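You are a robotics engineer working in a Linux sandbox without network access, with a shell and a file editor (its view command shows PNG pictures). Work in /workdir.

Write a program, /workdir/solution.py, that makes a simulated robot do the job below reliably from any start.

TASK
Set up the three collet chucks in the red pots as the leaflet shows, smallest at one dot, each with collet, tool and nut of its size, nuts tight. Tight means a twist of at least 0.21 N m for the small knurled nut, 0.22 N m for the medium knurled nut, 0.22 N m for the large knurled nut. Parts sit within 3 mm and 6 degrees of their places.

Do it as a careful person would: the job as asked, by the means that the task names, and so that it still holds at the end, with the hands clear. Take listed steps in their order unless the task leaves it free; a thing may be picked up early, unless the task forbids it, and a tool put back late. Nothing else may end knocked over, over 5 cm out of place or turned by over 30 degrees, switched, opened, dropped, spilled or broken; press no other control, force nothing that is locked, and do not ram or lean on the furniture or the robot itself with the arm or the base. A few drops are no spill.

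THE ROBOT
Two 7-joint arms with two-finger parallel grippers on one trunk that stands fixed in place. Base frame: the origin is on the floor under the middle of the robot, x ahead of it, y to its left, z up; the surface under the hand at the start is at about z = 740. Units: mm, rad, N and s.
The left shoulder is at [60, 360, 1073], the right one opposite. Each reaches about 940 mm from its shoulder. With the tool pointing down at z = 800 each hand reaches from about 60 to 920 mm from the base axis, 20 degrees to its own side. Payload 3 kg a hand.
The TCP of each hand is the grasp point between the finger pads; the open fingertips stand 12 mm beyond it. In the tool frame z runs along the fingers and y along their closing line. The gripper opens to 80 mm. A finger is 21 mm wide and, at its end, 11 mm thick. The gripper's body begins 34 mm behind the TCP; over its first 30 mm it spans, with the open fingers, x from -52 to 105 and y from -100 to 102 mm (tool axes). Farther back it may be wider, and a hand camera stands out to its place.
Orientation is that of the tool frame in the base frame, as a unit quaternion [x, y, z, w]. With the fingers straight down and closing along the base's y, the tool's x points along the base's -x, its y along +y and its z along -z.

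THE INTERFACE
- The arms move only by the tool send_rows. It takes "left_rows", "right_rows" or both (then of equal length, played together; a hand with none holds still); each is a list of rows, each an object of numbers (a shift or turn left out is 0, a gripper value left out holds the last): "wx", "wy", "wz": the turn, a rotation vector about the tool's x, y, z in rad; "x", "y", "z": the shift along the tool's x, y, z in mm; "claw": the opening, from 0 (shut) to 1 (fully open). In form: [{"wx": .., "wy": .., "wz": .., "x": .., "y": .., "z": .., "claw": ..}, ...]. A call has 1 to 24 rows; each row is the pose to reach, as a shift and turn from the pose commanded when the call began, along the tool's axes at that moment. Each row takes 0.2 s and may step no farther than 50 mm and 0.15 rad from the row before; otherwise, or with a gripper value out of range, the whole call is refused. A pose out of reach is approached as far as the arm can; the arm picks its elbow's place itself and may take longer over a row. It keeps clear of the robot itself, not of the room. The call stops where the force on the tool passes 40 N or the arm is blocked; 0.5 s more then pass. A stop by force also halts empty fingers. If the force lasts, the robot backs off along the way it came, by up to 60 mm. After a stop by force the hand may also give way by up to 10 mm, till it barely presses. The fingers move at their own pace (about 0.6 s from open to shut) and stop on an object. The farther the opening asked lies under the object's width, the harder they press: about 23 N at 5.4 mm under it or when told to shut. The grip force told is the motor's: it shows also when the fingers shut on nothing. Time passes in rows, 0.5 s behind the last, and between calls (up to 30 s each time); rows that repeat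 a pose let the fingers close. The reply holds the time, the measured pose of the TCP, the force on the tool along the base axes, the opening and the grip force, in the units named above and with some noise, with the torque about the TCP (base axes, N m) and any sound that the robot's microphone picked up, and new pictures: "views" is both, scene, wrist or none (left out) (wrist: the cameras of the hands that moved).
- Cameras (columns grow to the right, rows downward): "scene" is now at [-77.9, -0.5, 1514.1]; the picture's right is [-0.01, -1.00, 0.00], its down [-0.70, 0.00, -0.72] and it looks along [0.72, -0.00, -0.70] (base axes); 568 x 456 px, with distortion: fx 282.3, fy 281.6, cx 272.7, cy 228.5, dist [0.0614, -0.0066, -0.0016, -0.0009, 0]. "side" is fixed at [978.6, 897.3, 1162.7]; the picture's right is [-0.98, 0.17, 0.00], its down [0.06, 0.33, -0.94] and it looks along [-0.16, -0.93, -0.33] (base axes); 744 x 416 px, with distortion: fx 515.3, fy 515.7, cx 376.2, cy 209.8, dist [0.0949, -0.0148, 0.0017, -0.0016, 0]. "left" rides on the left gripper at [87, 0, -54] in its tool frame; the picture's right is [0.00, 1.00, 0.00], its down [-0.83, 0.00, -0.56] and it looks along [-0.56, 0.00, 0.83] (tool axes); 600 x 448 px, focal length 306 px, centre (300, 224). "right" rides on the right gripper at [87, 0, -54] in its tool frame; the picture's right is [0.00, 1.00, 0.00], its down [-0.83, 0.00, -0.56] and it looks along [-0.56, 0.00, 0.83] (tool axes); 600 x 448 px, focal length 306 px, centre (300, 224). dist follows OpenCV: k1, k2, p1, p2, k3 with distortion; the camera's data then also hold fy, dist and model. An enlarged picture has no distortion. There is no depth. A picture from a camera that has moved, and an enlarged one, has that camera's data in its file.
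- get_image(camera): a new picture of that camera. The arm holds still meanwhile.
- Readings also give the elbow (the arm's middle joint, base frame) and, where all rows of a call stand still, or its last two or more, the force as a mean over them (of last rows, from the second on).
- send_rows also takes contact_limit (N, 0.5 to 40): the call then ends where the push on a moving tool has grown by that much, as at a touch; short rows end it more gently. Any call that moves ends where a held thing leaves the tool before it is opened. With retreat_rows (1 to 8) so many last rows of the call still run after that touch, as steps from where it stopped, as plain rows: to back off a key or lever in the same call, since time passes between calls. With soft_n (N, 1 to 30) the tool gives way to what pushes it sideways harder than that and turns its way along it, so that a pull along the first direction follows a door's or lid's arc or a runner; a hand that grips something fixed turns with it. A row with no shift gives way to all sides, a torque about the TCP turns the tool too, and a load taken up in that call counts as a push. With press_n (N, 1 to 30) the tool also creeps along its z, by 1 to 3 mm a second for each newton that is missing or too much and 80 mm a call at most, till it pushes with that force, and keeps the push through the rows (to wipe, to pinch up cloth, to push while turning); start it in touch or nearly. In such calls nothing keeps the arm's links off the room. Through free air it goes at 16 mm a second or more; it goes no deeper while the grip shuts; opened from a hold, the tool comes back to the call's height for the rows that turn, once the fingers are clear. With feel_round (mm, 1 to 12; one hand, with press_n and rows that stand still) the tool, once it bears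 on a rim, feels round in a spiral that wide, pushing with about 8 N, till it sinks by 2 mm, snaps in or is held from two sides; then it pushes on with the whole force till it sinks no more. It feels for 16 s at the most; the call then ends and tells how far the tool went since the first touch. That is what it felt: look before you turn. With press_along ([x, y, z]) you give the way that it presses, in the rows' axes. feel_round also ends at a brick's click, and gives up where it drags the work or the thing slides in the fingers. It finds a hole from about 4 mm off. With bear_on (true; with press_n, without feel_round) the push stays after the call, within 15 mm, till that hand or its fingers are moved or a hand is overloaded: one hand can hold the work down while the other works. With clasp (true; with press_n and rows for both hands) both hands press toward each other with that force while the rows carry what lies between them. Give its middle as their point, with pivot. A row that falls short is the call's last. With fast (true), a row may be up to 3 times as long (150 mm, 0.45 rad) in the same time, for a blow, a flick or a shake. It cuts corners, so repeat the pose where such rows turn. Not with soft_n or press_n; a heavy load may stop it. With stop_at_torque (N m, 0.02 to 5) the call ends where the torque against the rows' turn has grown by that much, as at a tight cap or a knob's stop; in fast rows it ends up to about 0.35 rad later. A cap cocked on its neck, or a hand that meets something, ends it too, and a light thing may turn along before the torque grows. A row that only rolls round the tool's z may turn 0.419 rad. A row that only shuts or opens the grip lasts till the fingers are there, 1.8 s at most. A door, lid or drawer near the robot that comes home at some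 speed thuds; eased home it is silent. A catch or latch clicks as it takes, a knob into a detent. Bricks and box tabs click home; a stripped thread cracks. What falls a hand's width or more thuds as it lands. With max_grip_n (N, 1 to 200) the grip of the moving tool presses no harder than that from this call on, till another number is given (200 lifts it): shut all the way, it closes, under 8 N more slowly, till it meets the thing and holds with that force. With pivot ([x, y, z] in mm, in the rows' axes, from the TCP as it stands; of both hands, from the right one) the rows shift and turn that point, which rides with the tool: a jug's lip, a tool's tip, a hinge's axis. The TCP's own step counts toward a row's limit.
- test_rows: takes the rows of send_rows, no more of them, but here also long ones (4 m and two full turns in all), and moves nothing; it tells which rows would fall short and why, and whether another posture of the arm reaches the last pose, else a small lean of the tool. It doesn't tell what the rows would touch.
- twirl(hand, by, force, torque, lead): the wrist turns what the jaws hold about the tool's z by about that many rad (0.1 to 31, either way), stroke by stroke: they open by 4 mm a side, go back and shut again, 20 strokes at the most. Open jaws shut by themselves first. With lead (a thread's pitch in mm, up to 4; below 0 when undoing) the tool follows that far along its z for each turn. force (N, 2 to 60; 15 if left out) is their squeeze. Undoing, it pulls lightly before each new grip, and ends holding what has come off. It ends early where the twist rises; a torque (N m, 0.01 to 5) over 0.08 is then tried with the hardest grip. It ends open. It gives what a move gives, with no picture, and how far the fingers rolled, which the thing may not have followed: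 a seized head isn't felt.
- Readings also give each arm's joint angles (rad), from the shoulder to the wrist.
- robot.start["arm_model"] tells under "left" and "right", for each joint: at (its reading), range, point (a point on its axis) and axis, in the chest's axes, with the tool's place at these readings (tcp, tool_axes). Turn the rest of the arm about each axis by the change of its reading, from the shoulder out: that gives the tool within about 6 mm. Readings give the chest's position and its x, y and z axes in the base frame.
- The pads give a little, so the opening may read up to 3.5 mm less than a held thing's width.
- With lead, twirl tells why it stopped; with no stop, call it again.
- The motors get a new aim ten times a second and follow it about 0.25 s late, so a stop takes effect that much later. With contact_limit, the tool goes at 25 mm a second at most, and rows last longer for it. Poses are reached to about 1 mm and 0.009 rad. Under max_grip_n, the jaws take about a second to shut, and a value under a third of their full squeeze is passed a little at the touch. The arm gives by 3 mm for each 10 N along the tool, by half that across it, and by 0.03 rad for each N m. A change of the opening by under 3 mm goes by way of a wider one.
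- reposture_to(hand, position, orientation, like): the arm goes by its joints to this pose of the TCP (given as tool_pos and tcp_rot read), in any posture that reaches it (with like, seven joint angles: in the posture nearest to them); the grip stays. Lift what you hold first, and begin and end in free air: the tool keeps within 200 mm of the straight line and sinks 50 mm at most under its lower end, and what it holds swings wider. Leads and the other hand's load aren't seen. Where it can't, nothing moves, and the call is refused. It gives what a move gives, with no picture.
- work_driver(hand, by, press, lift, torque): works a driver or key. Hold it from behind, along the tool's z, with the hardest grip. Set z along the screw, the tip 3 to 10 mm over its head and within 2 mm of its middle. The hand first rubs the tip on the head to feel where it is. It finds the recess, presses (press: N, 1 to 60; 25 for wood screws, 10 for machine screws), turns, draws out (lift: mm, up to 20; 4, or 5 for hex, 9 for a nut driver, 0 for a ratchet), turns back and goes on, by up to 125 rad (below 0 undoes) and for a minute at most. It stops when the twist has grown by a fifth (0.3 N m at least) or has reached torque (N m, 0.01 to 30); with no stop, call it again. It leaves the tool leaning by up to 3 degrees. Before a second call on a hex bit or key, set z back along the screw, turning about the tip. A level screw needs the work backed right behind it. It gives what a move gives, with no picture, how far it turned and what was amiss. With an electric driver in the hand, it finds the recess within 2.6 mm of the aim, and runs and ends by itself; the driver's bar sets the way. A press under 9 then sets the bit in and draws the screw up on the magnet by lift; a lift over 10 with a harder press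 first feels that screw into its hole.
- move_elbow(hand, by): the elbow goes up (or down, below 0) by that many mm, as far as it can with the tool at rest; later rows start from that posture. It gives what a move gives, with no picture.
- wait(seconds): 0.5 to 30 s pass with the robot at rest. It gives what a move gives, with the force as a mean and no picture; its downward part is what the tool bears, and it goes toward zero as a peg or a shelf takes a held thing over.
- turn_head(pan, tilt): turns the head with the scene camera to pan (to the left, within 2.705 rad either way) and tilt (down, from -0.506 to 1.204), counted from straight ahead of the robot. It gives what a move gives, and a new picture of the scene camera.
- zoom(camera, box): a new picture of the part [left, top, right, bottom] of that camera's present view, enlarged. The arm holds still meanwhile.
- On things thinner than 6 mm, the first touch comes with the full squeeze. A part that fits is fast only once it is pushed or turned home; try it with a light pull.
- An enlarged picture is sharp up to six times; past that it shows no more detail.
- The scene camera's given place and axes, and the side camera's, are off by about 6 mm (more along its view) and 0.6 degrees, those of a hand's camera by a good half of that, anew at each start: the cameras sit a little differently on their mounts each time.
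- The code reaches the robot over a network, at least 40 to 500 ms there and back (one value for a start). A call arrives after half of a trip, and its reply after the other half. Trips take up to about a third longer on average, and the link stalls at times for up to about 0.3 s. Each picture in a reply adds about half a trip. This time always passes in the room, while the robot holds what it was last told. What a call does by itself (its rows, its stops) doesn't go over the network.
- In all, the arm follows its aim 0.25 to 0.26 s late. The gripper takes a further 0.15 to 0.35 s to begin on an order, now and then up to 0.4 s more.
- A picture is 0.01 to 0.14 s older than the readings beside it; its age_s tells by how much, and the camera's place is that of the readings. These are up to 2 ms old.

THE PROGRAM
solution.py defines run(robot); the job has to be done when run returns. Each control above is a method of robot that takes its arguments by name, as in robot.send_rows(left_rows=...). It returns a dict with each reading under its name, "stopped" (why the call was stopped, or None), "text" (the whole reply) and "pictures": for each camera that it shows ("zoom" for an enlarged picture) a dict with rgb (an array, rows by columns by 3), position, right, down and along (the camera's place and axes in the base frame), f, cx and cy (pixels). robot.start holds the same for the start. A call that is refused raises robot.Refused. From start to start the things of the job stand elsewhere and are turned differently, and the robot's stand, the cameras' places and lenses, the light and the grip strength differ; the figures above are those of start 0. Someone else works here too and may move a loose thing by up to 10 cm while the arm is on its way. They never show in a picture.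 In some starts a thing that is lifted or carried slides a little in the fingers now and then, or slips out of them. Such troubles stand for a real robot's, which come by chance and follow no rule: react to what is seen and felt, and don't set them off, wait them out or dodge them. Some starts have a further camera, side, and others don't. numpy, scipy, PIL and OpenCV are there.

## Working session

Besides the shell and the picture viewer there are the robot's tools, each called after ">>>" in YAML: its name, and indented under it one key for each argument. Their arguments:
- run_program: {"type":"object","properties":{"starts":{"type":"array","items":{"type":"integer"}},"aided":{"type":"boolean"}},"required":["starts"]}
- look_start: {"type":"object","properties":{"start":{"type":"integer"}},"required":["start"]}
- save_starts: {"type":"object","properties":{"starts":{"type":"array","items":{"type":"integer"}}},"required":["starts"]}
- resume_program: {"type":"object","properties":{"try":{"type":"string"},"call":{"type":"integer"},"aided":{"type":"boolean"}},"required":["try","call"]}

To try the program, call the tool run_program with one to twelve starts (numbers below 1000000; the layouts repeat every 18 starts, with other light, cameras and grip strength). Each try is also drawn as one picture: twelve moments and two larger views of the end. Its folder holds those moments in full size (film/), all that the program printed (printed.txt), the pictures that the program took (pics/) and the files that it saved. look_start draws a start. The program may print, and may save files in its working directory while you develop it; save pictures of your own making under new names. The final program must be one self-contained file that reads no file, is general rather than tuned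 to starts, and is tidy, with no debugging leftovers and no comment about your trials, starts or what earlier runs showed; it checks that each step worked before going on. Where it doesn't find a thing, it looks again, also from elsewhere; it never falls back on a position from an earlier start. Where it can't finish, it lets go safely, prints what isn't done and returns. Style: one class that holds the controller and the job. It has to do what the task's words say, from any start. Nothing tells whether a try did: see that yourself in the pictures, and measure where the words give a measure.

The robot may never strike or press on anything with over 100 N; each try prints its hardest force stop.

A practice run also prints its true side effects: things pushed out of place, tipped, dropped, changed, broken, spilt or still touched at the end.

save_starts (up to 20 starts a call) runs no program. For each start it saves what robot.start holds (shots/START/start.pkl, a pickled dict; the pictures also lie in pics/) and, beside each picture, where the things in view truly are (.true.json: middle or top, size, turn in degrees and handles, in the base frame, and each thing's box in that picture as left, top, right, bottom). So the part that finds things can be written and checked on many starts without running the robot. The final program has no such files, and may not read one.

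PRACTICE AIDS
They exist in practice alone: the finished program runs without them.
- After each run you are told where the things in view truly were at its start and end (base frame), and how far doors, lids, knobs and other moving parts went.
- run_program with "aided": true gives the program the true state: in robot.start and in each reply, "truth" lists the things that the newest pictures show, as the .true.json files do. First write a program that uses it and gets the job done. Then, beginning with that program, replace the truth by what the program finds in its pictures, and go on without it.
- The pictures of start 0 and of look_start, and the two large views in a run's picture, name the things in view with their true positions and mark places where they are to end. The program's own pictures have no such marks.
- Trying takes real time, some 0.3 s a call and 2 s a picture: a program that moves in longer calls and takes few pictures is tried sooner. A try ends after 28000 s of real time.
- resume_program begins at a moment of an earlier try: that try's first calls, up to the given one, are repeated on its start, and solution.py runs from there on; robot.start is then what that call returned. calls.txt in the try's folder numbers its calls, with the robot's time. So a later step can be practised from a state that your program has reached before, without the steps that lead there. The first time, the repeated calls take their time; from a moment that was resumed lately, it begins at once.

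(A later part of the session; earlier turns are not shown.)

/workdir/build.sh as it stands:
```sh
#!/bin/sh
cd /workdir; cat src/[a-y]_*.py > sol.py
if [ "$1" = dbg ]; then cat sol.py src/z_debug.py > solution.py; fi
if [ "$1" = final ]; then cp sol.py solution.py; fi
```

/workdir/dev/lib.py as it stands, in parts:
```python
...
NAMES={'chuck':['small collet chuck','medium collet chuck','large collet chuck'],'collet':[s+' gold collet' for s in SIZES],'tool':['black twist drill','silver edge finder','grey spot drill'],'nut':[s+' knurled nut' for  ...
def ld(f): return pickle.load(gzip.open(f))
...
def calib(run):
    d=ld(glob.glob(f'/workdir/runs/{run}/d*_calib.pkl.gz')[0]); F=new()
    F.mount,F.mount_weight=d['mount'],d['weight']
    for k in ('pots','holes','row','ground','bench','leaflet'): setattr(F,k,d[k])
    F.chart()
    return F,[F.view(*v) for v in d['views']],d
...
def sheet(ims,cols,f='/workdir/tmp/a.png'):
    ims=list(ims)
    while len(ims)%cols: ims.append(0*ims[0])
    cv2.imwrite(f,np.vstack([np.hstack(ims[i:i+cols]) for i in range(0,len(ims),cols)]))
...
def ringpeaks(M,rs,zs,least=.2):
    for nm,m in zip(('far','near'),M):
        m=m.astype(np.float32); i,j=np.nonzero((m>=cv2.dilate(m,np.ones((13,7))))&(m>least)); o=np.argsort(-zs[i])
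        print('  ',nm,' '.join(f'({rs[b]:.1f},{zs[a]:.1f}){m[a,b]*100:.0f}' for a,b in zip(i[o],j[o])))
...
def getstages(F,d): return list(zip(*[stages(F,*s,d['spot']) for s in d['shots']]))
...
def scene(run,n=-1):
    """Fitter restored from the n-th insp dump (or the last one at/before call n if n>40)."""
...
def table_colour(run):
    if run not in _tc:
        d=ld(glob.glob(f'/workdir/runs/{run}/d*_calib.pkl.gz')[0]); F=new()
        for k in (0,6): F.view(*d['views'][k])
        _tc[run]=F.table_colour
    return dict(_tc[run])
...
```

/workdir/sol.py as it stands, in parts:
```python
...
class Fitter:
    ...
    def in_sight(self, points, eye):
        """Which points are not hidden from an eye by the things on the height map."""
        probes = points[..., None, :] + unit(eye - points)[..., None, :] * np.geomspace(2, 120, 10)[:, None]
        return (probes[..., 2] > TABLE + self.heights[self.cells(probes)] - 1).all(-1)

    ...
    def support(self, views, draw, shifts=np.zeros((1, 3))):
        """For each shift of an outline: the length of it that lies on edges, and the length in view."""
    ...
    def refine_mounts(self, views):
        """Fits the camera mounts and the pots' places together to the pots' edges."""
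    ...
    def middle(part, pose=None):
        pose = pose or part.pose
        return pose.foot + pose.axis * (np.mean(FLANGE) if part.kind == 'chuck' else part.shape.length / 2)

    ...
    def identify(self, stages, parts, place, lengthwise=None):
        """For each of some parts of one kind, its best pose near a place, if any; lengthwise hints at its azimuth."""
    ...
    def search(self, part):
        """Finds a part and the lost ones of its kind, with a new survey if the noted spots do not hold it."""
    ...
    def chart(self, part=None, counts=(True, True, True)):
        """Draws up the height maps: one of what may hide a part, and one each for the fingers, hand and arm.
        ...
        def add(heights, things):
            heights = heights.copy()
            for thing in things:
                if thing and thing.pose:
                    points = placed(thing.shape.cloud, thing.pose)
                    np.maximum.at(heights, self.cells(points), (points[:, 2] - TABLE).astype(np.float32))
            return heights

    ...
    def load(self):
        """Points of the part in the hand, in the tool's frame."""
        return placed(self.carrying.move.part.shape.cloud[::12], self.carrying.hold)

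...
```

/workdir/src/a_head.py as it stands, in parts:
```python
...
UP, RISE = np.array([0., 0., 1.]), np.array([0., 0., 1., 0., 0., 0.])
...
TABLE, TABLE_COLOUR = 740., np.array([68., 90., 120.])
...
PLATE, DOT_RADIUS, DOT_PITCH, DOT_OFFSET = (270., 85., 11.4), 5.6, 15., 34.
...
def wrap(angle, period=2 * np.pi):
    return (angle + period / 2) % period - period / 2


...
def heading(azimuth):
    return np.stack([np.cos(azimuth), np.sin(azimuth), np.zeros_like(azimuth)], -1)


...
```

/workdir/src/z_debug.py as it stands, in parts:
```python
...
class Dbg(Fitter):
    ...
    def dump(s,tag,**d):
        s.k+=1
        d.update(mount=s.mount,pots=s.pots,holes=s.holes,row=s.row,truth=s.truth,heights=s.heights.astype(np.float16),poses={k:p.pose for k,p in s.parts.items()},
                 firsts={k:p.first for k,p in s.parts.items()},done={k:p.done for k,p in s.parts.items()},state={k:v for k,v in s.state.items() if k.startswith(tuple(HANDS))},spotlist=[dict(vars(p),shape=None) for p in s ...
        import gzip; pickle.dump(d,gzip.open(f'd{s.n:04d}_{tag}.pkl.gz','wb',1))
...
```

```bash
cd /workdir && cat dev/lib.py dev/x1.py dev/x2.py; ls dev; ls runs | tail -60
```

```text
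import sys,glob,gzip,pickle,time,types,numpy as np,cv2
sys.path.insert(0,'/workdir'); sys.path.insert(0,'/workdir/dev')
import sol
from sol import *
np.set_printoptions(linewidth=200,suppress=True,precision=2)
NAMES={'chuck':['small collet chuck','medium collet chuck','large collet chuck'],'collet':[s+' gold collet' for s in SIZES],'tool':['black twist drill','silver edge finder','grey spot drill'],'nut':[s+' knurled nut' for s in SIZES]}
def ld(f): return pickle.load(gzip.open(f))
def new():
    return Fitter(types.SimpleNamespace(start={}))
def calib(run):
    d=ld(glob.glob(f'/workdir/runs/{run}/d*_calib.pkl.gz')[0]); F=new()
    F.mount,F.mount_weight=d['mount'],d['weight']
    for k in ('pots','holes','row','ground','bench','leaflet'): setattr(F,k,d[k])
    F.chart()
    return F,[F.view(*v) for v in d['views']],d
def stages(F,h,p,gap,spot):
    depth=(spot-np.array(p['position']))@np.array(p['along'])
    return [F.view(h,p,gap,max(p['f']/depth/q,1)) for q in (.8,1.6,3.4)]
def crop(F,view,shape,pose,half=None,size=320,edges=False,pts=None):
    c=pose.foot+pose.axis*shape.length/2; eye,ax=view.eye,view.axes
    half=half or shape.length*.5+shape.radius*.7
    h=view.f*half/((c-eye)@ax[:,2]); u=F.project(view,c); k=size/(2*h)
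    M=np.array([[k,0,size/2-k*u[0]],[0,k,size/2-k*u[1]]])
    src=view.rgb[...,::-1] if not edges else cv2.cvtColor((np.hypot(view.edges[...,0],view.edges[...,1])*255).clip(0,255).astype(np.uint8),cv2.COLOR_GRAY2BGR)
    im=cv2.warpAffine(np.ascontiguousarray(src),M,(size,size),flags=cv2.INTER_CUBIC)
    if not edges: im=(255*(im/255.)**.7).astype(np.uint8)
    if pts is not False:
        P=F.outline(view,shape,pose)[0] if pts is None else pts
        for q in F.project(view,P)*k+M[:,2]: cv2.circle(im,(int(q[0]*8),int(q[1]*8)),7,(0,255,0) if not edges else (0,0,255),-1,cv2.LINE_AA,3)
    return im
def sheet(ims,cols,f='/workdir/tmp/a.png'):
    ims=list(ims)
    while len(ims)%cols: ims.append(0*ims[0])
    cv2.imwrite(f,np.vstack([np.hstack(ims[i:i+cols]) for i in range(0,len(ims),cols)]))
def ringmap(F,items,rs,zs,shape=None):
    """items: (view,pose). mean edge support of circles (r,z): far half and near half"""
    out=np.zeros((2,len(zs),len(rs))); cnt=np.zeros(2)
    for v,pose in items:
        s=v.eye-pose.foot; t=unit(s-(s@pose.axis)*pose.axis); n=np.cross(pose.axis,t)
        for half,angs in enumerate((np.radians(np.linspace(80,280,30)),np.radians(np.linspace(-80,80,24)))):
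            rad=np.cos(angs)[:,None]*t+np.sin(angs)[:,None]*n; tan=np.cross(pose.axis,rad)
            P=pose.foot+zs[:,None,None,None]*pose.axis+rs[None,:,None,None]*rad
            u=F.project(v,P); d=unit(F.project(v,P+.1*tan)-u); f=F.sample(v.edges,u.reshape(len(zs),-1,2)).reshape(*u.shape[:3],3)
            out[half]+=(f[...,0]*(d[...,1]**2-d[...,0]**2)-f[...,1]*2*d[...,0]*d[...,1]).mean(2); cnt[half]+=1
    return out/cnt[:,None,None]
def ringpeaks(M,rs,zs,least=.2):
    for nm,m in zip(('far','near'),M):
        m=m.astype(np.float32); i,j=np.nonzero((m>=cv2.dilate(m,np.ones((13,7))))&(m>least)); o=np.argsort(-zs[i])
        print('  ',nm,' '.join(f'({rs[b]:.1f},{zs[a]:.1f}){m[a,b]*100:.0f}' for a,b in zip(i[o],j[o])))
def cases(pattern):
    for run in sorted(glob.glob('/workdir/runs/'+pattern)):
        c=ld(glob.glob(run+'/d*_calib.pkl.gz')[0])
        for f in sorted(glob.glob(run+'/d*_insp.pkl.gz')):
            d=ld(f); F=new(); F.mount=d['mount']
            for k in ('ground','bench','leaflet'): setattr(F,k,c[k])
            for k in ('pots','holes','row'): setattr(F,k,d[k])
            for k,p in d['poses'].items(): F.parts[k].pose=p
            d['name']=f[14:-12]; yield F,d
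def getstages(F,d): return list(zip(*[stages(F,*s,d['spot']) for s in d['shots']]))
import os
def recal(run):
    F,V,d=calib(run); F.refine_mounts(V); F.read_dots(V[12:]); pickle.dump((F.mount,F.pots,F.row),open(f'/workdir/tmp/m_{run}.pkl','wb')); return F
_cases=cases
def cases(pattern):
    for F,d in _cases(pattern):
        f=f'/workdir/tmp/m_{d["name"].split("/")[0]}.pkl'
        if os.path.exists(f): F.mount,F.pots,F.row=pickle.load(open(f,'rb'))
        yield F,d
def holds(pattern):
    for run in sorted(glob.glob('/workdir/runs/'+pattern)):
        for f in sorted(glob.glob(run+'/d*_hold.pkl.gz')):
            d=ld(f); F=new(); F.mount=d['mount']; F.heights=d['heights'].astype(np.float32); d['name']=f[14:-12]
            part=F.parts[d['key']]; p=d['fits'][0]
            yield F,d,part,stages(F,*d['shots'][0],p.foot+p.axis*part.shape.length/2)
def scene(run,n=-1):
    """Fitter restored from the n-th insp dump (or the last one at/before call n if n>40)."""
    c=ld(glob.glob(f'/workdir/runs/{run}/d*_calib.pkl.gz')[0]); fs=sorted(glob.glob(f'/workdir/runs/{run}/d*_insp.pkl.gz'))
    f=[f for f in fs if int(f.split('/d')[-1][:4])<=n][-1] if n>40 else fs[n]
    d=ld(f); F=new(); F.mount=d['mount']; F.state=d['state']
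    for k in ('ground','bench','leaflet'): setattr(F,k,c[k])
    for k in ('pots','holes','row'): setattr(F,k,d[k])
    for k,p in d['poses'].items(): F.parts[k].pose=p; F.parts[k].first=d['firsts'][k]; F.parts[k].done=d['done'][k]
    F.spots=[Record(**dict(s,shape=F.parts[s['kind'],1].shape)) for s in d['spotlist']]
    F.reachable=lambda *a:True; F.chart(); return F,d
def hmap(F,c,half=160,k=1.5):
    x,y=np.meshgrid(np.arange(-half,half,1/k),np.arange(-half,half,1/k))
    h=F.layers[0][F.cells(np.dstack([c[0]-y,c[1]-x]))]
    return cv2.applyColorMap((np.sqrt(h/270)*255).clip(0,255).astype(np.uint8),cv2.COLORMAP_TURBO)
def scatter(x,y,c=None,name='',w=380,h=300):
    im=np.full((h,w,3),255,np.uint8); x0,x1,y0,y1=x.min(),x.max(),y.min(),y.max()
    for i in range(len(x)): cv2.circle(im,(int(30+(x[i]-x0)/(x1-x0)*(w-40)),int(h-20-(y[i]-y0)/(y1-y0)*(h-40))),1,(255,0,0) if c is None or c[i]>0 else (0,0,255),-1)
    cv2.putText(im,f'{name} x {x0:.2f}..{x1:.2f} y {y0:.2f}..{y1:.2f}',(4,12),0,.4,(0,0,0)); 
    if y0<0<y1: yy=int(h-20+y0/(y1-y0)*(h-40)); cv2.line(im,(0,yy),(w,yy),(0,160,0))
    return im
_tc={}
def table_colour(run):
    if run not in _tc:
        d=ld(glob.glob(f'/workdir/runs/{run}/d*_calib.pkl.gz')[0]); F=new()
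        for k in (0,6): F.view(*d['views'][k])
        _tc[run]=F.table_colour
    return dict(_tc[run])
_cases2,_holds=cases,holds
def cases(pattern):
    for F,d in _cases2(pattern):
        F.table_colour=table_colour(d['name'].split('/')[0]); yield F,d
def holds(pattern):
    for run in sorted(glob.glob('/workdir/runs/'+pattern)):
        for f in sorted(glob.glob(run+'/d*_hold.pkl.gz')):
            d=ld(f); F=new(); F.mount=d['mount']; F.heights=d['heights'].astype(np.float32); d['name']=f[14:-12]
            part=F.parts[d['key']]; p=d['fits'][0]; F.table_colour=table_colour(run.split('/')[-1])
            yield F,d,part,stages(F,*d['shots'][0],p.foot+p.axis*part.shape.length/2)
from lib import *
ims=[]
for n in (595,714,834,855):
    F,d=scene('036_start9',n); F.table_colour=table_colour('036_start9')
    t=d['truth']['black twist drill']; print(n,d['spot'],d['lengthwise'],t['centre'],t['yaw'],t['tilt'],d['fits'])
    for s in d['shots']:
        im=s[1]['rgb'][...,::-1]; ims.append(cv2.resize((255*(im/255.)**.6).astype(np.uint8),(400,300),interpolation=cv2.INTER_AREA))
sheet(ims,4)
from lib import *
ims=[]
for n in (595,714,834,855):
    F,d=scene('036_start9',n); F.table_colour=table_colour('036_start9'); p=F.parts['tool',0]; F.chart(p)
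    F.heights=d['heights'].astype(np.float32)
    st=getstages(F,d)
    for z in (752,753,754,755.4):
        ax=heading(np.radians(99.)); pose=Record(foot=np.array([604,45,z])-ax*33,axis=ax)
        for v in st[1:]: pose=F.polish(v,p.shape,pose,np.diag([4,4,4,.1,.1,.1])[[0,1,5]],(1.6,1.))
        q=F.settle(st,p,pose)
        print(n,z,F.middle(p,pose),'m%.2f %.0f'%(pose.match,pose.merit),F.credible(st[0],p,pose),'| settle',F.middle(p,q),q.axis,'m%.2f %.0f'%(q.match,q.merit),F.credible(st[0],p,q))
        if z==754 and n in (595,855):
            for v in st[-1]: ims+= [crop(F,v,p.shape,pose,size=380),crop(F,v,p.shape,pose,size=380,edges=True,pts=False)]
    print('  floors',F.floors('tool',d['spot'][:2]))
    for q in F.lying_fits(st,[p],d['spot'][:2],d['lengthwise'])[0]: print('     ',F.middle(p,q),q.axis,'m%.2f %.0f'%(q.match,q.merit),F.credible(st[0],p,q))
sheet(ims,4)
ba.py
base.py
brief.sh
col.py
data.py
draw.py
e1.py
e10.py
e11.py
e12.py
e13.py
e14.py
e2.py
e20.py
e21.py
e22.py
e3.py
e4.py
e5.py
e6.py
e7.py
e8.py
e9.py
ed.py
fake.py
floor.py
lib.py
lint.py
mont.py
odd.sh
pre.py
rect.py
reg.py
rep.py
show.sh
slips.py
strokes.py
t1.py
t2.py
t3.py
t4.py
t5.py
t6.py
t7.py
u1.py
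u10.py
u11.py
u12.py
u13.py
u14.py
u15.py
u16.py
u2.py
u3.py
u4.py
u5.py
u6.py
u7.py
u8.py
u9.py
v1.py
v10.py
v2.py
v3.py
v4.py
v5.py
v6.py
v7.py
v8.py
v9.py
w1.py
w2.py
w3.py
w4.py
w5.py
w6.py
w7.py
x1.py
x2.py
x3.py
x4.py
027_start1
027_start11
027_start14
027_start3
027_start6
027_start9
028_start19
028_start21
028_start23
028_start24
028_start27
028_start29
029_start38
029_start41
029_start43
029_start46
029_start50
029_start52
030_start46
031_start38
031_start50
032_start38
032_start41
032_start43
032_start50
033_start38
033_start41
033_start43
034_start54
034_start59
034_start60
034_start61
034_start62
034_start65
034_start67
034_start71
035_start100
035_start101
035_start102
035_start103
035_start104
035_start105
035_start106
035_start107
035_start108
035_start109
035_start110
035_start111
036_start0
036_start10
036_start6
036_start73
036_start74
036_start75
036_start76
036_start84
036_start86
036_start87
036_start88
036_start9
```

```bash
cd /workdir && cat dev/x3.py dev/x4.py | head -80; cat dev/brief.sh dev/odd.sh; cat dev/w2.py | head -60; du -sh runs; df -h /workdir | tail -1; free -m
```

```text
from lib import *
ims=[]
for F,d,part,shot in holds('027_start9'):
    if int(d['name'][-4:]) in (569,575,578,586,681,687):
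        t=d['truth'][NAMES[part.kind][part.size]]; print(d['name'],np.degrees(d['swings'][[0,-1]]),t['centre'],t['tilt'],d['tool'][0],d['fits'][1].axis)
        ims.append(crop(F,shot[2],part.shape,d['fits'][1],size=400))
sheet(ims,3)
from lib import *
items={0:[],1:[],2:[]}
for F,d in cases('025_start[04]'):
    if d['keys'][0][0]!='chuck': continue
    k,p=max(((k,p) for k,p in zip(d['keys'],d['fits']) if p),key=lambda x:x[1].merit,default=(0,0))
    if p and p.axis[2]>.99:
        items[k[1]]+= [(getstages(F,d)[2][1],p)]
for F,d,part,shot in holds('02[57]_start[369]*'):
    if part.kind=='chuck':
        p=d['fits'][1]; t=d['truth'][NAMES['chuck'][part.size]]
        if np.linalg.norm(p.foot+p.axis*51.2-t['centre'])<1.5 and unit(shot[2].eye-p.foot-p.axis*100)@p.axis>.9: items[part.size].append((shot[2],p))
rs,zs=np.arange(3,12,.2),np.arange(55,95,.5); ims=[]
for s,it in items.items():
    print(s,len(it)); M=ringmap(F,it,rs,zs); ringpeaks(M,rs,zs,.25)
    ims+=[cv2.resize(cv2.applyColorMap((m.clip(0,.6)*400).astype(np.uint8),cv2.COLORMAP_TURBO)[::-1],(180,320)) for m in M]
sheet(ims,6)
#!/bin/sh
# brief.sh RUN_START : condensed log
grep -v "^ *$" /workdir/runs/$1/printed.txt | grep -v " hold \| let go\| took \|TEST\|dropped for\| spots .*  |" | sed 's/  */ /g; s/ cpu [0-9.]*//; s/| true.*//' | awk '{k=$0; sub(/^\[[0-9]+ [0-9]+s\]/,"",k); if(k!=p) print; p=k}' | cut -c1-${2:-170}
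#!/bin/sh
# odd.sh RUN : everything out of the ordinary
for f in /workdir/runs/$1_start*/printed.txt; do echo "== ${f#/workdir/runs/}" $(grep TIGHT\  $f | sed 's/.*phi//' | tr '\n' ' ') $(grep " took" $f | head -1 | awk '{print $(NF-1)}')N; grep "again\|SHORT\|stopped in\|NOPLAN\|ESCAPE\|REPLAN\|Giving\|Not done\|Error\|TIME\|FAILED\|NUDGE" $f | sed 's/  */ /g; s/; the commanded pose.*//' | cut -c1-${2:-150}; done
from lib import *
ims=[]
for spec in sys.argv[1:]:
    run,n,kind,size=spec.split(':'); F,d=scene(run,int(n)); p=F.parts[kind,int(size)]
    p.pose=d['fits'][0] if d['keys']==[(kind,int(size))] and d['fits'][0] else p.pose
    if not p.pose: print(spec,'no pose'); continue
    if not hasattr(p.pose,'slots'): p.pose.slots=None
    F.spots=[s for s in F.spots if not all(F.parts[s.kind,k].pose for k in range(3))]; F.chart(); ims.append(hmap(F,F.middle(p),140,1.1)); F.chart(p,(False,True,True))
    t=F.options(p,p.pose,dodges=DODGES); print(spec,F.middle(p),p.pose.axis,sum(map(len,t.values())))
    t0=time.time()
    for h in HANDS:
        P=sorted(F.pinches(p,h),key=lambda x:x.cost); print('  ',h,len(P),[(round(float(m.cost),1),m.take,m.sidle,round(float(m.open))) for m in P[:1]],round(time.time()-t0,1))
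sheet(ims,4)
7.8G	runs
/dev/vda        252G  9.4G   72G  12% /
               total        used        free      shared  buff/cache   available
Mem:            3987         397        3154          13         692        3589
Swap:              0           0           0
```

```bash
cd /workdir && cat > dev/y1.py <<'E'
from lib import *
# list every inspection of a tool where a tool truly lay within 45 mm of the spot
out=[]
for f in sorted(glob.glob('/workdir/runs/0[23]*/d*_insp.pkl.gz')):
    try: d=ld(f)
    except Exception as e: continue
    if d['keys'][0][0]!='tool' or not d.get('truth'): continue
    near=[(s,d['truth'][NAMES['tool'][s]]) for _,s in d['keys'] if NAMES['tool'][s] in d['truth']]
    near=[(s,t) for s,t in near if np.linalg.norm(np.array(t['centre'][:2])-d['spot'][:2])<45 and t['tilt']>20]
    if near:
        s,t=near[0]; out.append(f); print(f[14:],s,t['centre'],t['yaw'],t['tilt'],d['spot'].round(),d.get('lengthwise') is not None,[None if not q else round(q.match,2) for q in d['fits']])
pickle.dump(out,open('/workdir/tmp/lying_tools.pkl','wb'))
E
export OMP_NUM_THREADS=1 OPENBLAS_NUM_THREADS=1; time timeout 550 python3 dev/y1.py
```

```text
025_start12/d0564_insp.pkl.gz 1 [679.0, -44.0, 745.0] -135.0 90 [682. -49. 775.] True [np.float64(0.29), np.float64(0.28)]
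025_start12/d0619_insp.pkl.gz 1 [679.0, -45.0, 745.0] -135.0 90 [679. -31. 750.] False [np.float64(0.51)]
026_start10/d0892_insp.pkl.gz 1 [741.0, -5.0, 745.0] -72.0 90 [739.  -7. 773.] True [np.float64(0.63), np.float64(0.43), np.float64(0.32)]
026_start10/d0997_insp.pkl.gz 1 [512.0, -371.0, 745.0] -120.0 90 [ 512. -370.  752.] False [np.float64(0.47)]
026_start10/d1122_insp.pkl.gz 1 [555.0, -193.0, 750.0] 115.0 82 [ 553. -195.  773.] True [np.float64(0.61), np.float64(0.48)]
026_start10/d1411_insp.pkl.gz 1 [555.0, -193.0, 750.0] 115.0 82 [ 552. -196.  773.] True [np.float64(0.57), np.float64(0.35)]
026_start10/d1667_insp.pkl.gz 1 [778.0, 190.0, 745.0] 110.0 90 [781. 191. 773.] True [np.float64(0.51), np.float64(0.43)]
026_start14/d1079_insp.pkl.gz 1 [661.0, -118.0, 745.0] -40.0 90 [ 658. -120.  773.] True [np.float64(0.57), np.float64(0.42), np.float64(0.39)]
026_start14/d1534_insp.pkl.gz 1 [661.0, -118.0, 745.0] -40.0 90 [ 659. -120.  773.] True [np.float64(0.57), np.float64(0.46), np.float64(0.39)]
026_start14/d1870_insp.pkl.gz 2 [621.0, -201.0, 746.0] -9.0 90 [ 620. -203.  773.] True [np.float64(0.32), np.float64(0.27), np.float64(0.39)]
026_start14/d1902_insp.pkl.gz 2 [621.0, -201.0, 746.0] -9.0 90 [ 622. -200.  744.] False [np.float64(0.31)]
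026_start14/d1944_insp.pkl.gz 2 [440.0, -202.0, 746.0] 120.0 90 [ 440. -202.  755.] False [np.float64(0.32)]
026_start14/d1970_insp.pkl.gz 2 [443.0, -208.0, 746.0] -61.0 90 [ 439. -200.  754.] False [np.float64(0.35)]
026_start7/d0943_insp.pkl.gz 1 [821.0, 112.0, 745.0] -132.0 90 [820. 111. 773.] True [np.float64(0.45), np.float64(0.47), np.float64(0.38)]
026_start7/d1039_insp.pkl.gz 2 [677.0, -119.0, 752.0] -113.0 103 [ 667. -115.  784.] True [np.float64(0.39), np.float64(0.37), np.float64(0.39)]
026_start7/d1084_insp.pkl.gz 1 [489.0, -44.0, 745.0] 150.0 90 [488. -48. 752.] False [np.float64(0.43)]
026_start7/d1120_insp.pkl.gz 2 [495.0, 75.0, 746.0] -60.0 90 [488.  74. 746.] False [np.float64(0.32)]
026_start7/d1180_insp.pkl.gz 2 [495.0, 75.0, 746.0] -60.0 90 [491.  75. 757.] False [np.float64(0.32)]
026_start7/d1222_insp.pkl.gz 2 [487.0, 63.0, 746.0] 59.0 90 [488.  62. 755.] False [np.float64(0.33)]
026_start7/d1234_insp.pkl.gz 2 [487.0, 63.0, 746.0] 59.0 90 [484.  56. 742.] False [np.float64(0.38)]
027_start1/d1254_insp.pkl.gz 0 [687.0, -157.0, 744.0] 32.0 90 [ 685. -158.  773.] True [np.float64(0.61), np.float64(0.3)]
027_start1/d1431_insp.pkl.gz 0 [687.0, -157.0, 744.0] 32.0 90 [ 686. -157.  744.] False [np.float64(0.58)]
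027_start1/d1450_insp.pkl.gz 0 [687.0, -157.0, 744.0] 32.0 90 [ 687. -157.  744.] False [np.float64(0.62)]
027_start1/d1471_insp.pkl.gz 0 [687.0, -157.0, 744.0] 32.0 90 [ 686. -157.  744.] False [np.float64(0.5)]
027_start1/d1491_insp.pkl.gz 0 [687.0, -157.0, 744.0] 32.0 90 [ 686. -157.  744.] False [np.float64(0.56)]
027_start1/d1511_insp.pkl.gz 0 [687.0, -157.0, 744.0] 32.0 90 [ 686. -157.  744.] False [np.float64(0.56)]
027_start1/d1526_insp.pkl.gz 0 [687.0, -157.0, 744.0] 32.0 90 [ 686. -157.  744.] False [np.float64(0.58)]
027_start1/d1545_insp.pkl.gz 0 [687.0, -157.0, 744.0] 32.0 90 [ 686. -157.  744.] False [np.float64(0.48)]
027_start11/d1483_insp.pkl.gz 0 [616.0, 121.0, 744.0] 149.0 90 [614. 120. 773.] True [np.float64(0.7), None]
027_start11/d1576_insp.pkl.gz 2 [535.0, -207.0, 746.0] 163.0 90 [ 533. -209.  773.] True [np.float64(0.32), np.float64(0.53)]
027_start11/d1606_insp.pkl.gz 2 [393.0, 16.0, 746.0] 43.0 90 [388.  10. 746.] False [np.float64(0.52)]
027_start11/d1654_insp.pkl.gz 0 [616.0, 121.0, 744.0] 149.0 90 [616. 121. 744.] False [np.float64(0.4)]
027_start11/d1665_insp.pkl.gz 0 [616.0, 121.0, 744.0] 149.0 90 [616. 121. 744.] False [np.float64(0.67)]
027_start11/d1676_insp.pkl.gz 0 [616.0, 121.0, 744.0] 149.0 90 [616. 121. 744.] False [np.float64(0.67)]
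027_start14/d1138_insp.pkl.gz 0 [690.0, -208.0, 744.0] -40.0 90 [ 687. -210.  773.] True [np.float64(0.62), None, np.float64(0.35)]
027_start14/d1231_insp.pkl.gz 1 [769.0, -143.0, 745.0] 177.0 90 [ 766. -145.  773.] True [None, np.float64(0.49), np.float64(0.45)]
027_start14/d1291_insp.pkl.gz 0 [426.0, -35.0, 744.0] -148.0 90 [440. -10. 753.] False [np.float64(0.7)]
027_start14/d1304_insp.pkl.gz 1 [769.0, -143.0, 745.0] 177.0 90 [ 769. -143.  745.] False [np.float64(0.51)]
027_start14/d1349_insp.pkl.gz 1 [769.0, -143.0, 745.0] 177.0 90 [ 769. -143.  745.] False [np.float64(0.46)]
027_start14/d1359_insp.pkl.gz 1 [769.0, -143.0, 745.0] 177.0 90 [ 769. -143.  745.] False [np.float64(0.49)]
027_start14/d1369_insp.pkl.gz 1 [769.0, -143.0, 745.0] 177.0 90 [ 769. -143.  745.] False [np.float64(0.46)]
027_start14/d1379_insp.pkl.gz 1 [769.0, -143.0, 745.0] 177.0 90 [ 769. -143.  745.] False [np.float64(0.45)]
027_start14/d1389_insp.pkl.gz 1 [769.0, -143.0, 745.0] 177.0 90 [ 769. -143.  745.] False [np.float64(0.5)]
027_start14/d1399_insp.pkl.gz 1 [769.0, -143.0, 745.0] 177.0 90 [ 769. -143.  745.] False [np.float64(0.45)]
027_start6/d1100_insp.pkl.gz 0 [704.0, -125.0, 744.0] -2.0 90 [ 704. -125.  773.] True [np.float64(0.53), None, np.float64(0.4)]
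027_start6/d1194_insp.pkl.gz 1 [709.0, -83.0, 745.0] 169.0 90 [711. -74. 773.] True [None, np.float64(0.51), np.float64(0.44)]
027_start6/d1297_insp.pkl.gz 0 [675.0, -120.0, 744.0] 1.0 90 [ 675. -122.  773.] True [np.float64(0.64), None, None]
027_start6/d1493_insp.pkl.gz 0 [675.0, -120.0, 744.0] 1.0 90 [ 675. -121.  744.] False [np.float64(0.41)]
027_start6/d1505_insp.pkl.gz 1 [709.0, -83.0, 745.0] 169.0 90 [709. -83. 745.] False [np.float64(0.49)]
027_start6/d1515_insp.pkl.gz 0 [675.0, -120.0, 744.0] 1.0 90 [ 675. -121.  744.] False [np.float64(0.65)]
027_start6/d1526_insp.pkl.gz 1 [709.0, -83.0, 745.0] 169.0 90 [709. -84. 748.] False [np.float64(0.49)]
027_start6/d1536_insp.pkl.gz 0 [675.0, -120.0, 744.0] 1.0 90 [ 675. -120.  744.] False [np.float64(0.64)]
027_start6/d1549_insp.pkl.gz 1 [709.0, -83.0, 745.0] 169.0 90 [710. -83. 750.] False [np.float64(0.54)]
027_start6/d1559_insp.pkl.gz 0 [675.0, -120.0, 744.0] 1.0 90 [ 675. -120.  744.] False [np.float64(0.61)]
027_start6/d1570_insp.pkl.gz 1 [709.0, -83.0, 745.0] 169.0 90 [710. -83. 751.] False [np.float64(0.52)]
027_start6/d1580_insp.pkl.gz 0 [675.0, -120.0, 744.0] 1.0 90 [ 676. -121.  741.] False [np.float64(0.67)]
027_start6/d1591_insp.pkl.gz 1 [709.0, -83.0, 745.0] 169.0 90 [710. -84. 751.] False [np.float64(0.55)]
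027_start6/d1601_insp.pkl.gz 0 [675.0, -120.0, 744.0] 1.0 90 [ 675. -120.  743.] False [np.float64(0.67)]
027_start6/d1614_insp.pkl.gz 1 [709.0, -83.0, 745.0] 169.0 90 [710. -83. 751.] False [np.float64(0.53)]
027_start6/d1625_insp.pkl.gz 0 [675.0, -120.0, 744.0] 1.0 90 [ 675. -120.  745.] False [np.float64(0.58)]
027_start6/d1638_insp.pkl.gz 1 [709.0, -83.0, 745.0] 169.0 90 [710. -83. 751.] False [np.float64(0.53)]
027_start9/d1232_insp.pkl.gz 0 [602.0, -161.0, 744.0] -135.0 90 [ 603. -161.  773.] True [np.float64(0.49), None, np.float64(0.41)]
027_start9/d1325_insp.pkl.gz 1 [666.0, -28.0, 745.0] 41.0 90 [665. -28. 773.] True [None, np.float64(0.57), None]
027_start9/d1389_insp.pkl.gz 0 [442.0, -72.0, 744.0] -150.0 90 [442. -74. 753.] False [np.float64(0.65)]
027_start9/d1451_insp.pkl.gz 0 [440.0, -72.0, 744.0] 30.0 90 [442. -72. 744.] False [np.float64(0.6)]
028_start21/d0530_insp.pkl.gz 0 [796.0, -24.0, 744.0] -6.0 90 [795. -26. 773.] True [np.float64(0.7), None, None]
029_start38/d1104_insp.pkl.gz 1 [677.0, 66.0, 745.0] -18.0 90 [684.  86. 775.] True [np.float64(0.56), np.float64(0.46)]
029_start38/d1204_insp.pkl.gz 1 [510.0, -38.0, 745.0] -165.0 90 [509. -36. 775.] True [np.float64(0.47), np.float64(0.48)]
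029_start38/d1233_insp.pkl.gz 1 [488.0, 20.0, 745.0] 150.0 90 [488.  20. 752.] False [np.float64(0.64)]
029_start38/d1372_insp.pkl.gz 2 [845.0, -177.0, 746.0] -178.0 90 [ 842. -179.  776.] True [np.float64(0.43)]
029_start38/d1385_insp.pkl.gz 2 [845.0, -177.0, 746.0] -178.0 90 [ 845. -178.  749.] False [np.float64(0.48)]
029_start38/d1398_insp.pkl.gz 2 [845.0, -177.0, 746.0] -178.0 90 [ 845. -177.  746.] False [np.float64(0.49)]
029_start38/d1411_insp.pkl.gz 2 [845.0, -177.0, 746.0] -178.0 90 [ 845. -177.  746.] False [np.float64(0.39)]
029_start38/d1424_insp.pkl.gz 2 [845.0, -177.0, 746.0] -178.0 90 [ 845. -177.  746.] False [np.float64(0.45)]
029_start38/d1438_insp.pkl.gz 2 [845.0, -177.0, 746.0] -178.0 90 [ 845. -177.  746.] False [np.float64(0.44)]
029_start38/d1451_insp.pkl.gz 2 [845.0, -177.0, 746.0] -178.0 90 [ 845. -177.  747.] False [np.float64(0.43)]
029_start38/d1464_insp.pkl.gz 2 [845.0, -177.0, 746.0] -178.0 90 [ 845. -178.  746.] False [np.float64(0.47)]
029_start41/d1092_insp.pkl.gz 0 [651.0, 99.0, 754.0] 82.0 90 [648. 102. 784.] True [np.float64(0.36), None, None]
029_start41/d1211_insp.pkl.gz 0 [667.0, 228.0, 744.0] -54.0 90 [664. 229. 773.] True [np.float64(0.43), None, np.float64(0.39)]
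029_start41/d1224_insp.pkl.gz 0 [667.0, 228.0, 744.0] -54.0 90 [666. 229. 744.] False [np.float64(0.48)]
029_start41/d1331_insp.pkl.gz 1 [789.0, 49.0, 745.0] -172.0 90 [788.  49. 773.] True [None, np.float64(0.64), np.float64(0.41)]
029_start41/d1345_insp.pkl.gz 1 [789.0, 49.0, 745.0] -172.0 90 [789.  49. 745.] False [np.float64(0.52)]
029_start41/d1450_insp.pkl.gz 2 [627.0, -176.0, 746.0] -179.0 90 [ 625. -176.  773.] True [np.float64(0.38), None, np.float64(0.41)]
029_start41/d1468_insp.pkl.gz 2 [627.0, -176.0, 746.0] -179.0 90 [ 626. -176.  745.] False [np.float64(0.5)]
029_start41/d1481_insp.pkl.gz 0 [667.0, 228.0, 744.0] -54.0 90 [667. 228. 744.] False [np.float64(0.43)]
029_start41/d1494_insp.pkl.gz 1 [789.0, 49.0, 745.0] -172.0 90 [790.  49. 747.] False [np.float64(0.65)]
029_start41/d1524_insp.pkl.gz 2 [489.0, -146.0, 746.0] 31.0 90 [ 490. -146.  747.] False [np.float64(0.54)]
029_start41/d1574_insp.pkl.gz 0 [667.0, 228.0, 744.0] -54.0 90 [666. 228. 744.] False [np.float64(0.44)]
029_start41/d1586_insp.pkl.gz 1 [789.0, 49.0, 745.0] -172.0 90 [789.  48. 746.] False [np.float64(0.64)]
029_start41/d1598_insp.pkl.gz 0 [667.0, 228.0, 744.0] -54.0 90 [667. 229. 744.] False [np.float64(0.48)]
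029_start41/d1610_insp.pkl.gz 1 [789.0, 49.0, 745.0] -172.0 90 [789.  48. 745.] False [np.float64(0.52)]
029_start41/d1622_insp.pkl.gz 0 [667.0, 228.0, 744.0] -54.0 90 [667. 228. 744.] False [np.float64(0.51)]
029_start41/d1634_insp.pkl.gz 1 [789.0, 49.0, 745.0] -172.0 90 [790.  49. 747.] False [np.float64(0.57)]
029_start41/d1646_insp.pkl.gz 0 [667.0, 228.0, 744.0] -54.0 90 [667. 228. 744.] False [np.float64(0.4)]
029_start41/d1658_insp.pkl.gz 1 [789.0, 49.0, 745.0] -172.0 90 [789.  48. 745.] False [np.float64(0.53)]
029_start41/d1670_insp.pkl.gz 0 [667.0, 228.0, 744.0] -54.0 90 [666. 229. 744.] False [np.float64(0.5)]
029_start41/d1682_insp.pkl.gz 1 [789.0, 49.0, 745.0] -172.0 90 [789.  49. 745.] False [np.float64(0.51)]
029_start43/d1126_insp.pkl.gz 0 [841.0, 14.0, 744.0] -3.0 90 [839.  13. 773.] True [np.float64(0.4), None, np.float64(0.48)]
029_start43/d1375_insp.pkl.gz 0 [841.0, 14.0, 744.0] -3.0 90 [838.  14. 773.] True [np.float64(0.48), None, None]
029_start43/d1387_insp.pkl.gz 0 [841.0, 14.0, 744.0] -3.0 90 [840.  14. 742.] False [np.float64(0.53)]
029_start43/d1425_insp.pkl.gz 1 [613.0, -37.0, 755.0] -122.0 90 [620.  -0. 867.] False [None, None, None]
029_start43/d1491_insp.pkl.gz 1 [613.0, -37.0, 755.0] -122.0 90 [616. -39. 784.] True [np.float64(0.31), np.float64(0.55), np.float64(0.31)]
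029_start43/d1503_insp.pkl.gz 1 [613.0, -37.0, 755.0] -122.0 90 [614. -37. 756.] False [np.float64(0.51)]
029_start43/d1604_insp.pkl.gz 2 [640.0, -228.0, 746.0] 1.0 90 [ 639. -227.  773.] True [np.float64(0.32), None, np.float64(0.5)]
029_start43/d1630_insp.pkl.gz 2 [490.0, 62.0, 746.0] 1.0 90 [488.  62. 746.] False [np.float64(0.58)]
029_start43/d1675_insp.pkl.gz 1 [613.0, -37.0, 755.0] -122.0 90 [613. -37. 756.] False [np.float64(0.56)]
029_start43/d1686_insp.pkl.gz 1 [613.0, -37.0, 755.0] -122.0 90 [613. -37. 756.] False [np.float64(0.47)]
029_start43/d1697_insp.pkl.gz 1 [613.0, -37.0, 755.0] -122.0 90 [613. -37. 756.] False [np.float64(0.5)]
029_start43/d1708_insp.pkl.gz 1 [613.0, -37.0, 755.0] -122.0 90 [613. -38. 756.] False [np.float64(0.6)]
029_start43/d1719_insp.pkl.gz 1 [613.0, -37.0, 755.0] -122.0 90 [613. -37. 756.] False [np.float64(0.58)]
029_start43/d1730_insp.pkl.gz 1 [613.0, -37.0, 755.0] -122.0 90 [614. -37. 755.] False [np.float64(0.47)]
029_start46/d0945_insp.pkl.gz 0 [748.0, -241.0, 744.0] -155.0 90 [ 709. -236.  778.] False [None]
029_start46/d1023_insp.pkl.gz 0 [748.0, -241.0, 744.0] -155.0 90 [ 748. -242.  773.] True [np.float64(0.58), np.float64(0.4)]
029_start46/d1050_insp.pkl.gz 0 [485.0, 121.0, 744.0] -155.0 90 [488. 122. 744.] False [np.float64(0.66)]
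029_start50/d0997_insp.pkl.gz 0 [531.0, -9.0, 754.0] -106.0 90 [536.  -9. 784.] True [np.float64(0.51), None, None]
029_start50/d1014_insp.pkl.gz 0 [531.0, -9.0, 754.0] -106.0 90 [534.  -9. 754.] False [np.float64(0.54)]
029_start50/d1129_insp.pkl.gz 1 [709.0, -195.0, 745.0] 50.0 90 [ 715. -200.  773.] True [None, np.float64(0.51), None]
029_start50/d1158_insp.pkl.gz 1 [432.0, 81.0, 745.0] -62.0 90 [438.  64. 755.] False [np.float64(0.62)]
029_start50/d1306_insp.pkl.gz 2 [562.0, -194.0, 746.0] 88.0 90 [ 565. -192.  773.] True [np.float64(0.53), np.float64(0.46)]
029_start50/d1317_insp.pkl.gz 0 [531.0, -9.0, 754.0] -106.0 90 [544.  -3. 784.] True [np.float64(0.49), None]
029_start50/d1329_insp.pkl.gz 2 [562.0, -194.0, 746.0] 88.0 90 [ 562. -193.  746.] False [np.float64(0.5)]
029_start50/d1431_insp.pkl.gz 2 [562.0, -194.0, 746.0] 88.0 90 [ 561. -193.  746.] False [np.float64(0.45)]
029_start50/d1446_insp.pkl.gz 2 [562.0, -194.0, 746.0] 88.0 90 [ 561. -193.  746.] False [np.float64(0.48)]
029_start50/d1461_insp.pkl.gz 2 [562.0, -194.0, 746.0] 88.0 90 [ 562. -193.  746.] False [np.float64(0.48)]
029_start50/d1491_insp.pkl.gz 2 [561.0, -192.0, 746.0] 90.0 90 [ 562. -191.  751.] False [np.float64(0.48)]
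029_start52/d0781_insp.pkl.gz 0 [682.0, -35.0, 744.0] 4.0 90 [681. -35. 773.] True [np.float64(0.61), None, None]
029_start52/d0810_insp.pkl.gz 0 [487.0, 81.0, 744.0] -55.0 90 [488.  80. 744.] False [np.float64(0.52)]
029_start52/d0840_insp.pkl.gz 0 [488.0, 81.0, 744.0] 120.0 90 [488.  80. 744.] False [np.float64(0.52)]
029_start52/d1037_insp.pkl.gz 2 [672.0, -81.0, 746.0] -20.0 90 [669. -83. 776.] True [np.float64(0.47)]
029_start52/d1065_insp.pkl.gz 2 [487.0, 80.0, 746.0] -50.0 90 [488.  80. 746.] False [np.float64(0.5)]
029_start52/d1094_insp.pkl.gz 2 [488.0, 80.0, 746.0] 30.0 90 [488.  80. 746.] False [np.float64(0.46)]
033_start41/d0178_insp.pkl.gz 1 [485.0, 49.0, 745.0] 25.0 90 [488.  52. 745.] False [np.float64(0.56)]
033_start41/d0211_insp.pkl.gz 1 [789.0, -91.0, 745.0] 176.0 90 [789. -91. 747.] False [np.float64(0.54)]
033_start41/d0229_insp.pkl.gz 1 [789.0, -91.0, 745.0] 176.0 90 [790. -91. 750.] False [np.float64(0.59)]
033_start41/d0259_insp.pkl.gz 1 [487.0, 52.0, 745.0] 26.0 90 [488.  52. 746.] False [np.float64(0.58)]
033_start41/d0291_insp.pkl.gz 2 [485.0, 173.0, 746.0] 91.0 90 [484. 166. 746.] False [np.float64(0.61)]
033_start43/d0166_insp.pkl.gz 2 [487.0, -50.0, 746.0] 60.0 90 [488. -48. 746.] False [np.float64(0.5)]
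033_start43/d0197_insp.pkl.gz 2 [827.0, -74.0, 746.0] 176.0 90 [825. -73. 747.] False [np.float64(0.54)]
033_start43/d0211_insp.pkl.gz 2 [827.0, -74.0, 746.0] 176.0 90 [827. -74. 745.] False [np.float64(0.53)]
033_start43/d0238_insp.pkl.gz 2 [488.0, -49.0, 746.0] 116.0 90 [488. -48. 747.] False [np.float64(0.45)]
036_start87/d0515_insp.pkl.gz 0 [736.0, 39.0, 744.0] -80.0 90 [735.  38. 773.] True [np.float64(0.51), None, None]
036_start87/d0549_insp.pkl.gz 0 [488.0, 220.0, 744.0] 150.0 90 [488. 220. 753.] False [np.float64(0.69)]
036_start9/d0595_insp.pkl.gz 0 [604.0, 45.0, 754.0] 9.0 90 [595.  61. 784.] True [None, None, None]
036_start9/d0714_insp.pkl.gz 0 [604.0, 45.0, 754.0] 9.0 90 [597.  54. 784.] True [None, None, None]
036_start9/d0834_insp.pkl.gz 0 [604.0, 45.0, 754.0] 9.0 90 [596.  59. 784.] True [np.float64(0.38), None, None]
036_start9/d0855_insp.pkl.gz 0 [604.0, 45.0, 754.0] 9.0 90 [606.  46. 758.] False [np.float64(0.4)]
real	0m18.992s
user	0m16.448s
sys	0m1.466s
```

```bash
cd /workdir && cat > dev/y2.py <<'E'
from lib import *
import re
def lying_cases(sel=None):
    seen=set()
    for f in pickle.load(open('/workdir/tmp/lying_tools.pkl','rb')):
        run=f.split('/')[3]; n=int(f.split('/d')[-1][:4])
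        if run[:3]=='033' or sel and not re.search(sel,f): continue
        F,d=scene(run,n); F.table_colour=table_colour(run); F.heights=d['heights'].astype(np.float32)
        near=[(s,d['truth'][NAMES['tool'][s]]) for _,s in d['keys'] if NAMES['tool'][s] in d['truth']]
        near=[(s,t) for s,t in near if np.linalg.norm(np.array(t['centre'][:2])-d['spot'][:2])<30 and t['tilt']>20]
        if not near: continue
        s,t=near[0]; key=(run,s,tuple(t['centre']),d.get('lengthwise') is None)
        if key in seen and t['centre'][2]<749: continue
        seen.add(key); yield f'{run}:{n}',F,d,F.parts['tool',s],t
def err(F,p,q,t):
    if not q: return None
    ax=heading(np.radians(t['yaw']+90.)); e=F.middle(p,q)-t['centre']
    return np.array([e@ax,e@np.cross(UP,ax),e[2],np.degrees(wrap(np.arctan2(q.axis[1],q.axis[0])-np.radians(t['yaw']+90),np.pi)),abs(np.degrees(np.arcsin(q.axis[2])))-abs(t['tilt']-90)])
if __name__=='__main__':
    E=[];t0=time.time()
    for i,(name,F,d,p,t) in enumerate(lying_cases(sys.argv[1] if len(sys.argv)>1 else None)):
        if len(sys.argv)>2 and i%2!=int(sys.argv[2]): continue
        F.ground[F.ground==np.float32(11.4)]=PLATE[2]
        q,=F.identify(getstages(F,d),[p],d['spot'][:2],d.get('lengthwise')); e=err(F,p,q,t)
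        bad=e is None or (abs(e)>(3,1.6,1.8,3,3)).any()
        if bad or t['centre'][2]>749: print(name,p.size,t['centre'],t['tilt'],e,q and round(q.match,2),'BAD'*int(bad),flush=True)
        E.append(bad)
    print(sum(E),'bad of',len(E),time.time()-t0)
E
export OMP_NUM_THREADS=1 OPENBLAS_NUM_THREADS=1; ./build.sh; (timeout 550 python3 dev/y2.py . 0 > tmp/o0 2>&1 & timeout 550 python3 dev/y2.py . 1 > tmp/o1 2>&1; wait); cat tmp/o0 tmp/o1
```

```text
026_start10:1122 1 [555.0, -193.0, 750.0] 82 [-0.39  0.13  0.24 -2.21  0.43] 0.59 
029_start38:1204 1 [510.0, -38.0, 745.0] 90 [ 0.02 -0.63 -0.48 -1.81  3.11] 0.52 BAD
029_start38:1372 2 [845.0, -177.0, 746.0] 90 [ 0.59  0.36  3.05 -0.14  0.66] 0.44 BAD
029_start41:1092 0 [651.0, 99.0, 754.0] 90 [ 0.11  0.08  1.3  -0.15  0.  ] 0.36 
029_start41:1345 1 [789.0, 49.0, 745.0] 90 [0.3  0.56 2.42 1.16 3.11] 0.52 BAD
029_start43:1491 1 [613.0, -37.0, 755.0] 90 [ 0.71 -0.11  1.3  -0.27  0.  ] 0.54 
029_start43:1675 1 [613.0, -37.0, 755.0] 90 [ 0.38  0.03  1.3  -0.39  0.  ] 0.56 
029_start43:1697 1 [613.0, -37.0, 755.0] 90 [ 0.65 -0.4   1.3  -0.1   0.  ] 0.5 
029_start43:1719 1 [613.0, -37.0, 755.0] 90 [ 0.86 -0.03 -0.04 -0.33  0.21] 0.59 
029_start50:997 0 [531.0, -9.0, 754.0] 90 [0.6  0.92 0.55 0.01 0.59] 0.5 
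036_start9:595 0 [604.0, 45.0, 754.0] 90 None None BAD
036_start9:834 0 [604.0, 45.0, 754.0] 90 [-1.34 -2.34  3.49 -5.01  7.82] 0.39 BAD
5 bad of 42 57.30262994766235
026_start10:1411 1 [555.0, -193.0, 750.0] 82 [-0.07 -0.04 -0.35 -2.24  0.49] 0.57 
026_start7:1039 2 [677.0, -119.0, 752.0] 103 [ 0.37 -0.74  1.26  1.19  1.32] 0.54 
027_start6:1505 1 [709.0, -83.0, 745.0] 90 [0.47 0.57 3.41 1.   5.82] 0.49 BAD
029_start41:1450 2 [627.0, -176.0, 746.0] 90 [ 0.45 -0.61 -0.69  0.31  7.27] 0.41 BAD
029_start43:1503 1 [613.0, -37.0, 755.0] 90 [ 0.54 -0.06  1.3  -0.39  0.  ] 0.51 
029_start43:1686 1 [613.0, -37.0, 755.0] 90 [ 0.01 -0.22  1.3  -0.18  0.  ] 0.46 
029_start43:1708 1 [613.0, -37.0, 755.0] 90 [-0.02  0.    1.3  -0.22  0.  ] 0.6 
029_start43:1730 1 [613.0, -37.0, 755.0] 90 [ 0.09 -0.27  1.3  -0.25  0.  ] 0.47 
029_start50:1014 0 [531.0, -9.0, 754.0] 90 [2.41 0.51 0.3  0.25 2.13] 0.53 
029_start50:1317 0 [531.0, -9.0, 754.0] 90 [ 0.72  0.8   1.3  -0.    0.  ] 0.49 
036_start9:714 0 [604.0, 45.0, 754.0] 90 None None BAD
036_start9:855 0 [604.0, 45.0, 754.0] 90 [-2.25 -2.29  2.43 -5.35  6.26] 0.4 BAD
4 bad of 42 61.031431913375854
```

```bash
cd /workdir && cat > dev/y3.py <<'E'
from lib import *
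# where is the plate's top edge?
ws,zs=np.arange(39,46,.25),np.arange(5,14,.25); M=np.zeros((2,len(zs),len(ws))); C=np.zeros(2)
for run in ('036_start0','036_start6','036_start9','036_start73','036_start74','036_start87'):
    F,V,d=calib(run); F.refine_mounts(V); F.chart()
    al,ac=heading(F.row),heading(F.row+np.pi/2); c=np.r_[F.pots.mean(0),TABLE]
    for v in V[12:]:
        for side in (-1,1):
            near=int((v.eye-c)@ac*side>42)
            P=np.array([c+al*u+ac*side*42.5+UP*11.5 for u in np.linspace(-125,125,60)]); P=P[F.in_sight(P+UP*2,v.eye)]
            if len(P)<10: continue
            sh=np.array([ac*side*(w-42.5)+UP*(z-11.5) for z in zs for w in ws])
            f,t=F.support([v],lambda view:(P,np.tile(al,(len(P),1))),sh); M[near]+=f.reshape(len(zs),-1); C[near]+=t.mean()
M/=C[:,None,None]; ringpeaks(M,ws,zs,.15)
sheet([cv2.resize(cv2.applyColorMap((m.clip(0,.8)*300).astype(np.uint8),cv2.COLORMAP_TURBO)[::-1],(280,360),interpolation=0) for m in M],2)
E
export OMP_NUM_THREADS=1 OPENBLAS_NUM_THREADS=1; timeout 300 python3 dev/y3.py
```

```text
   far (45.2,13.5)18 (42.0,9.0)61
   near (42.0,11.2)61 (44.0,8.0)53 (40.0,5.2)33 (45.5,5.0)30 (42.8,5.0)54
```

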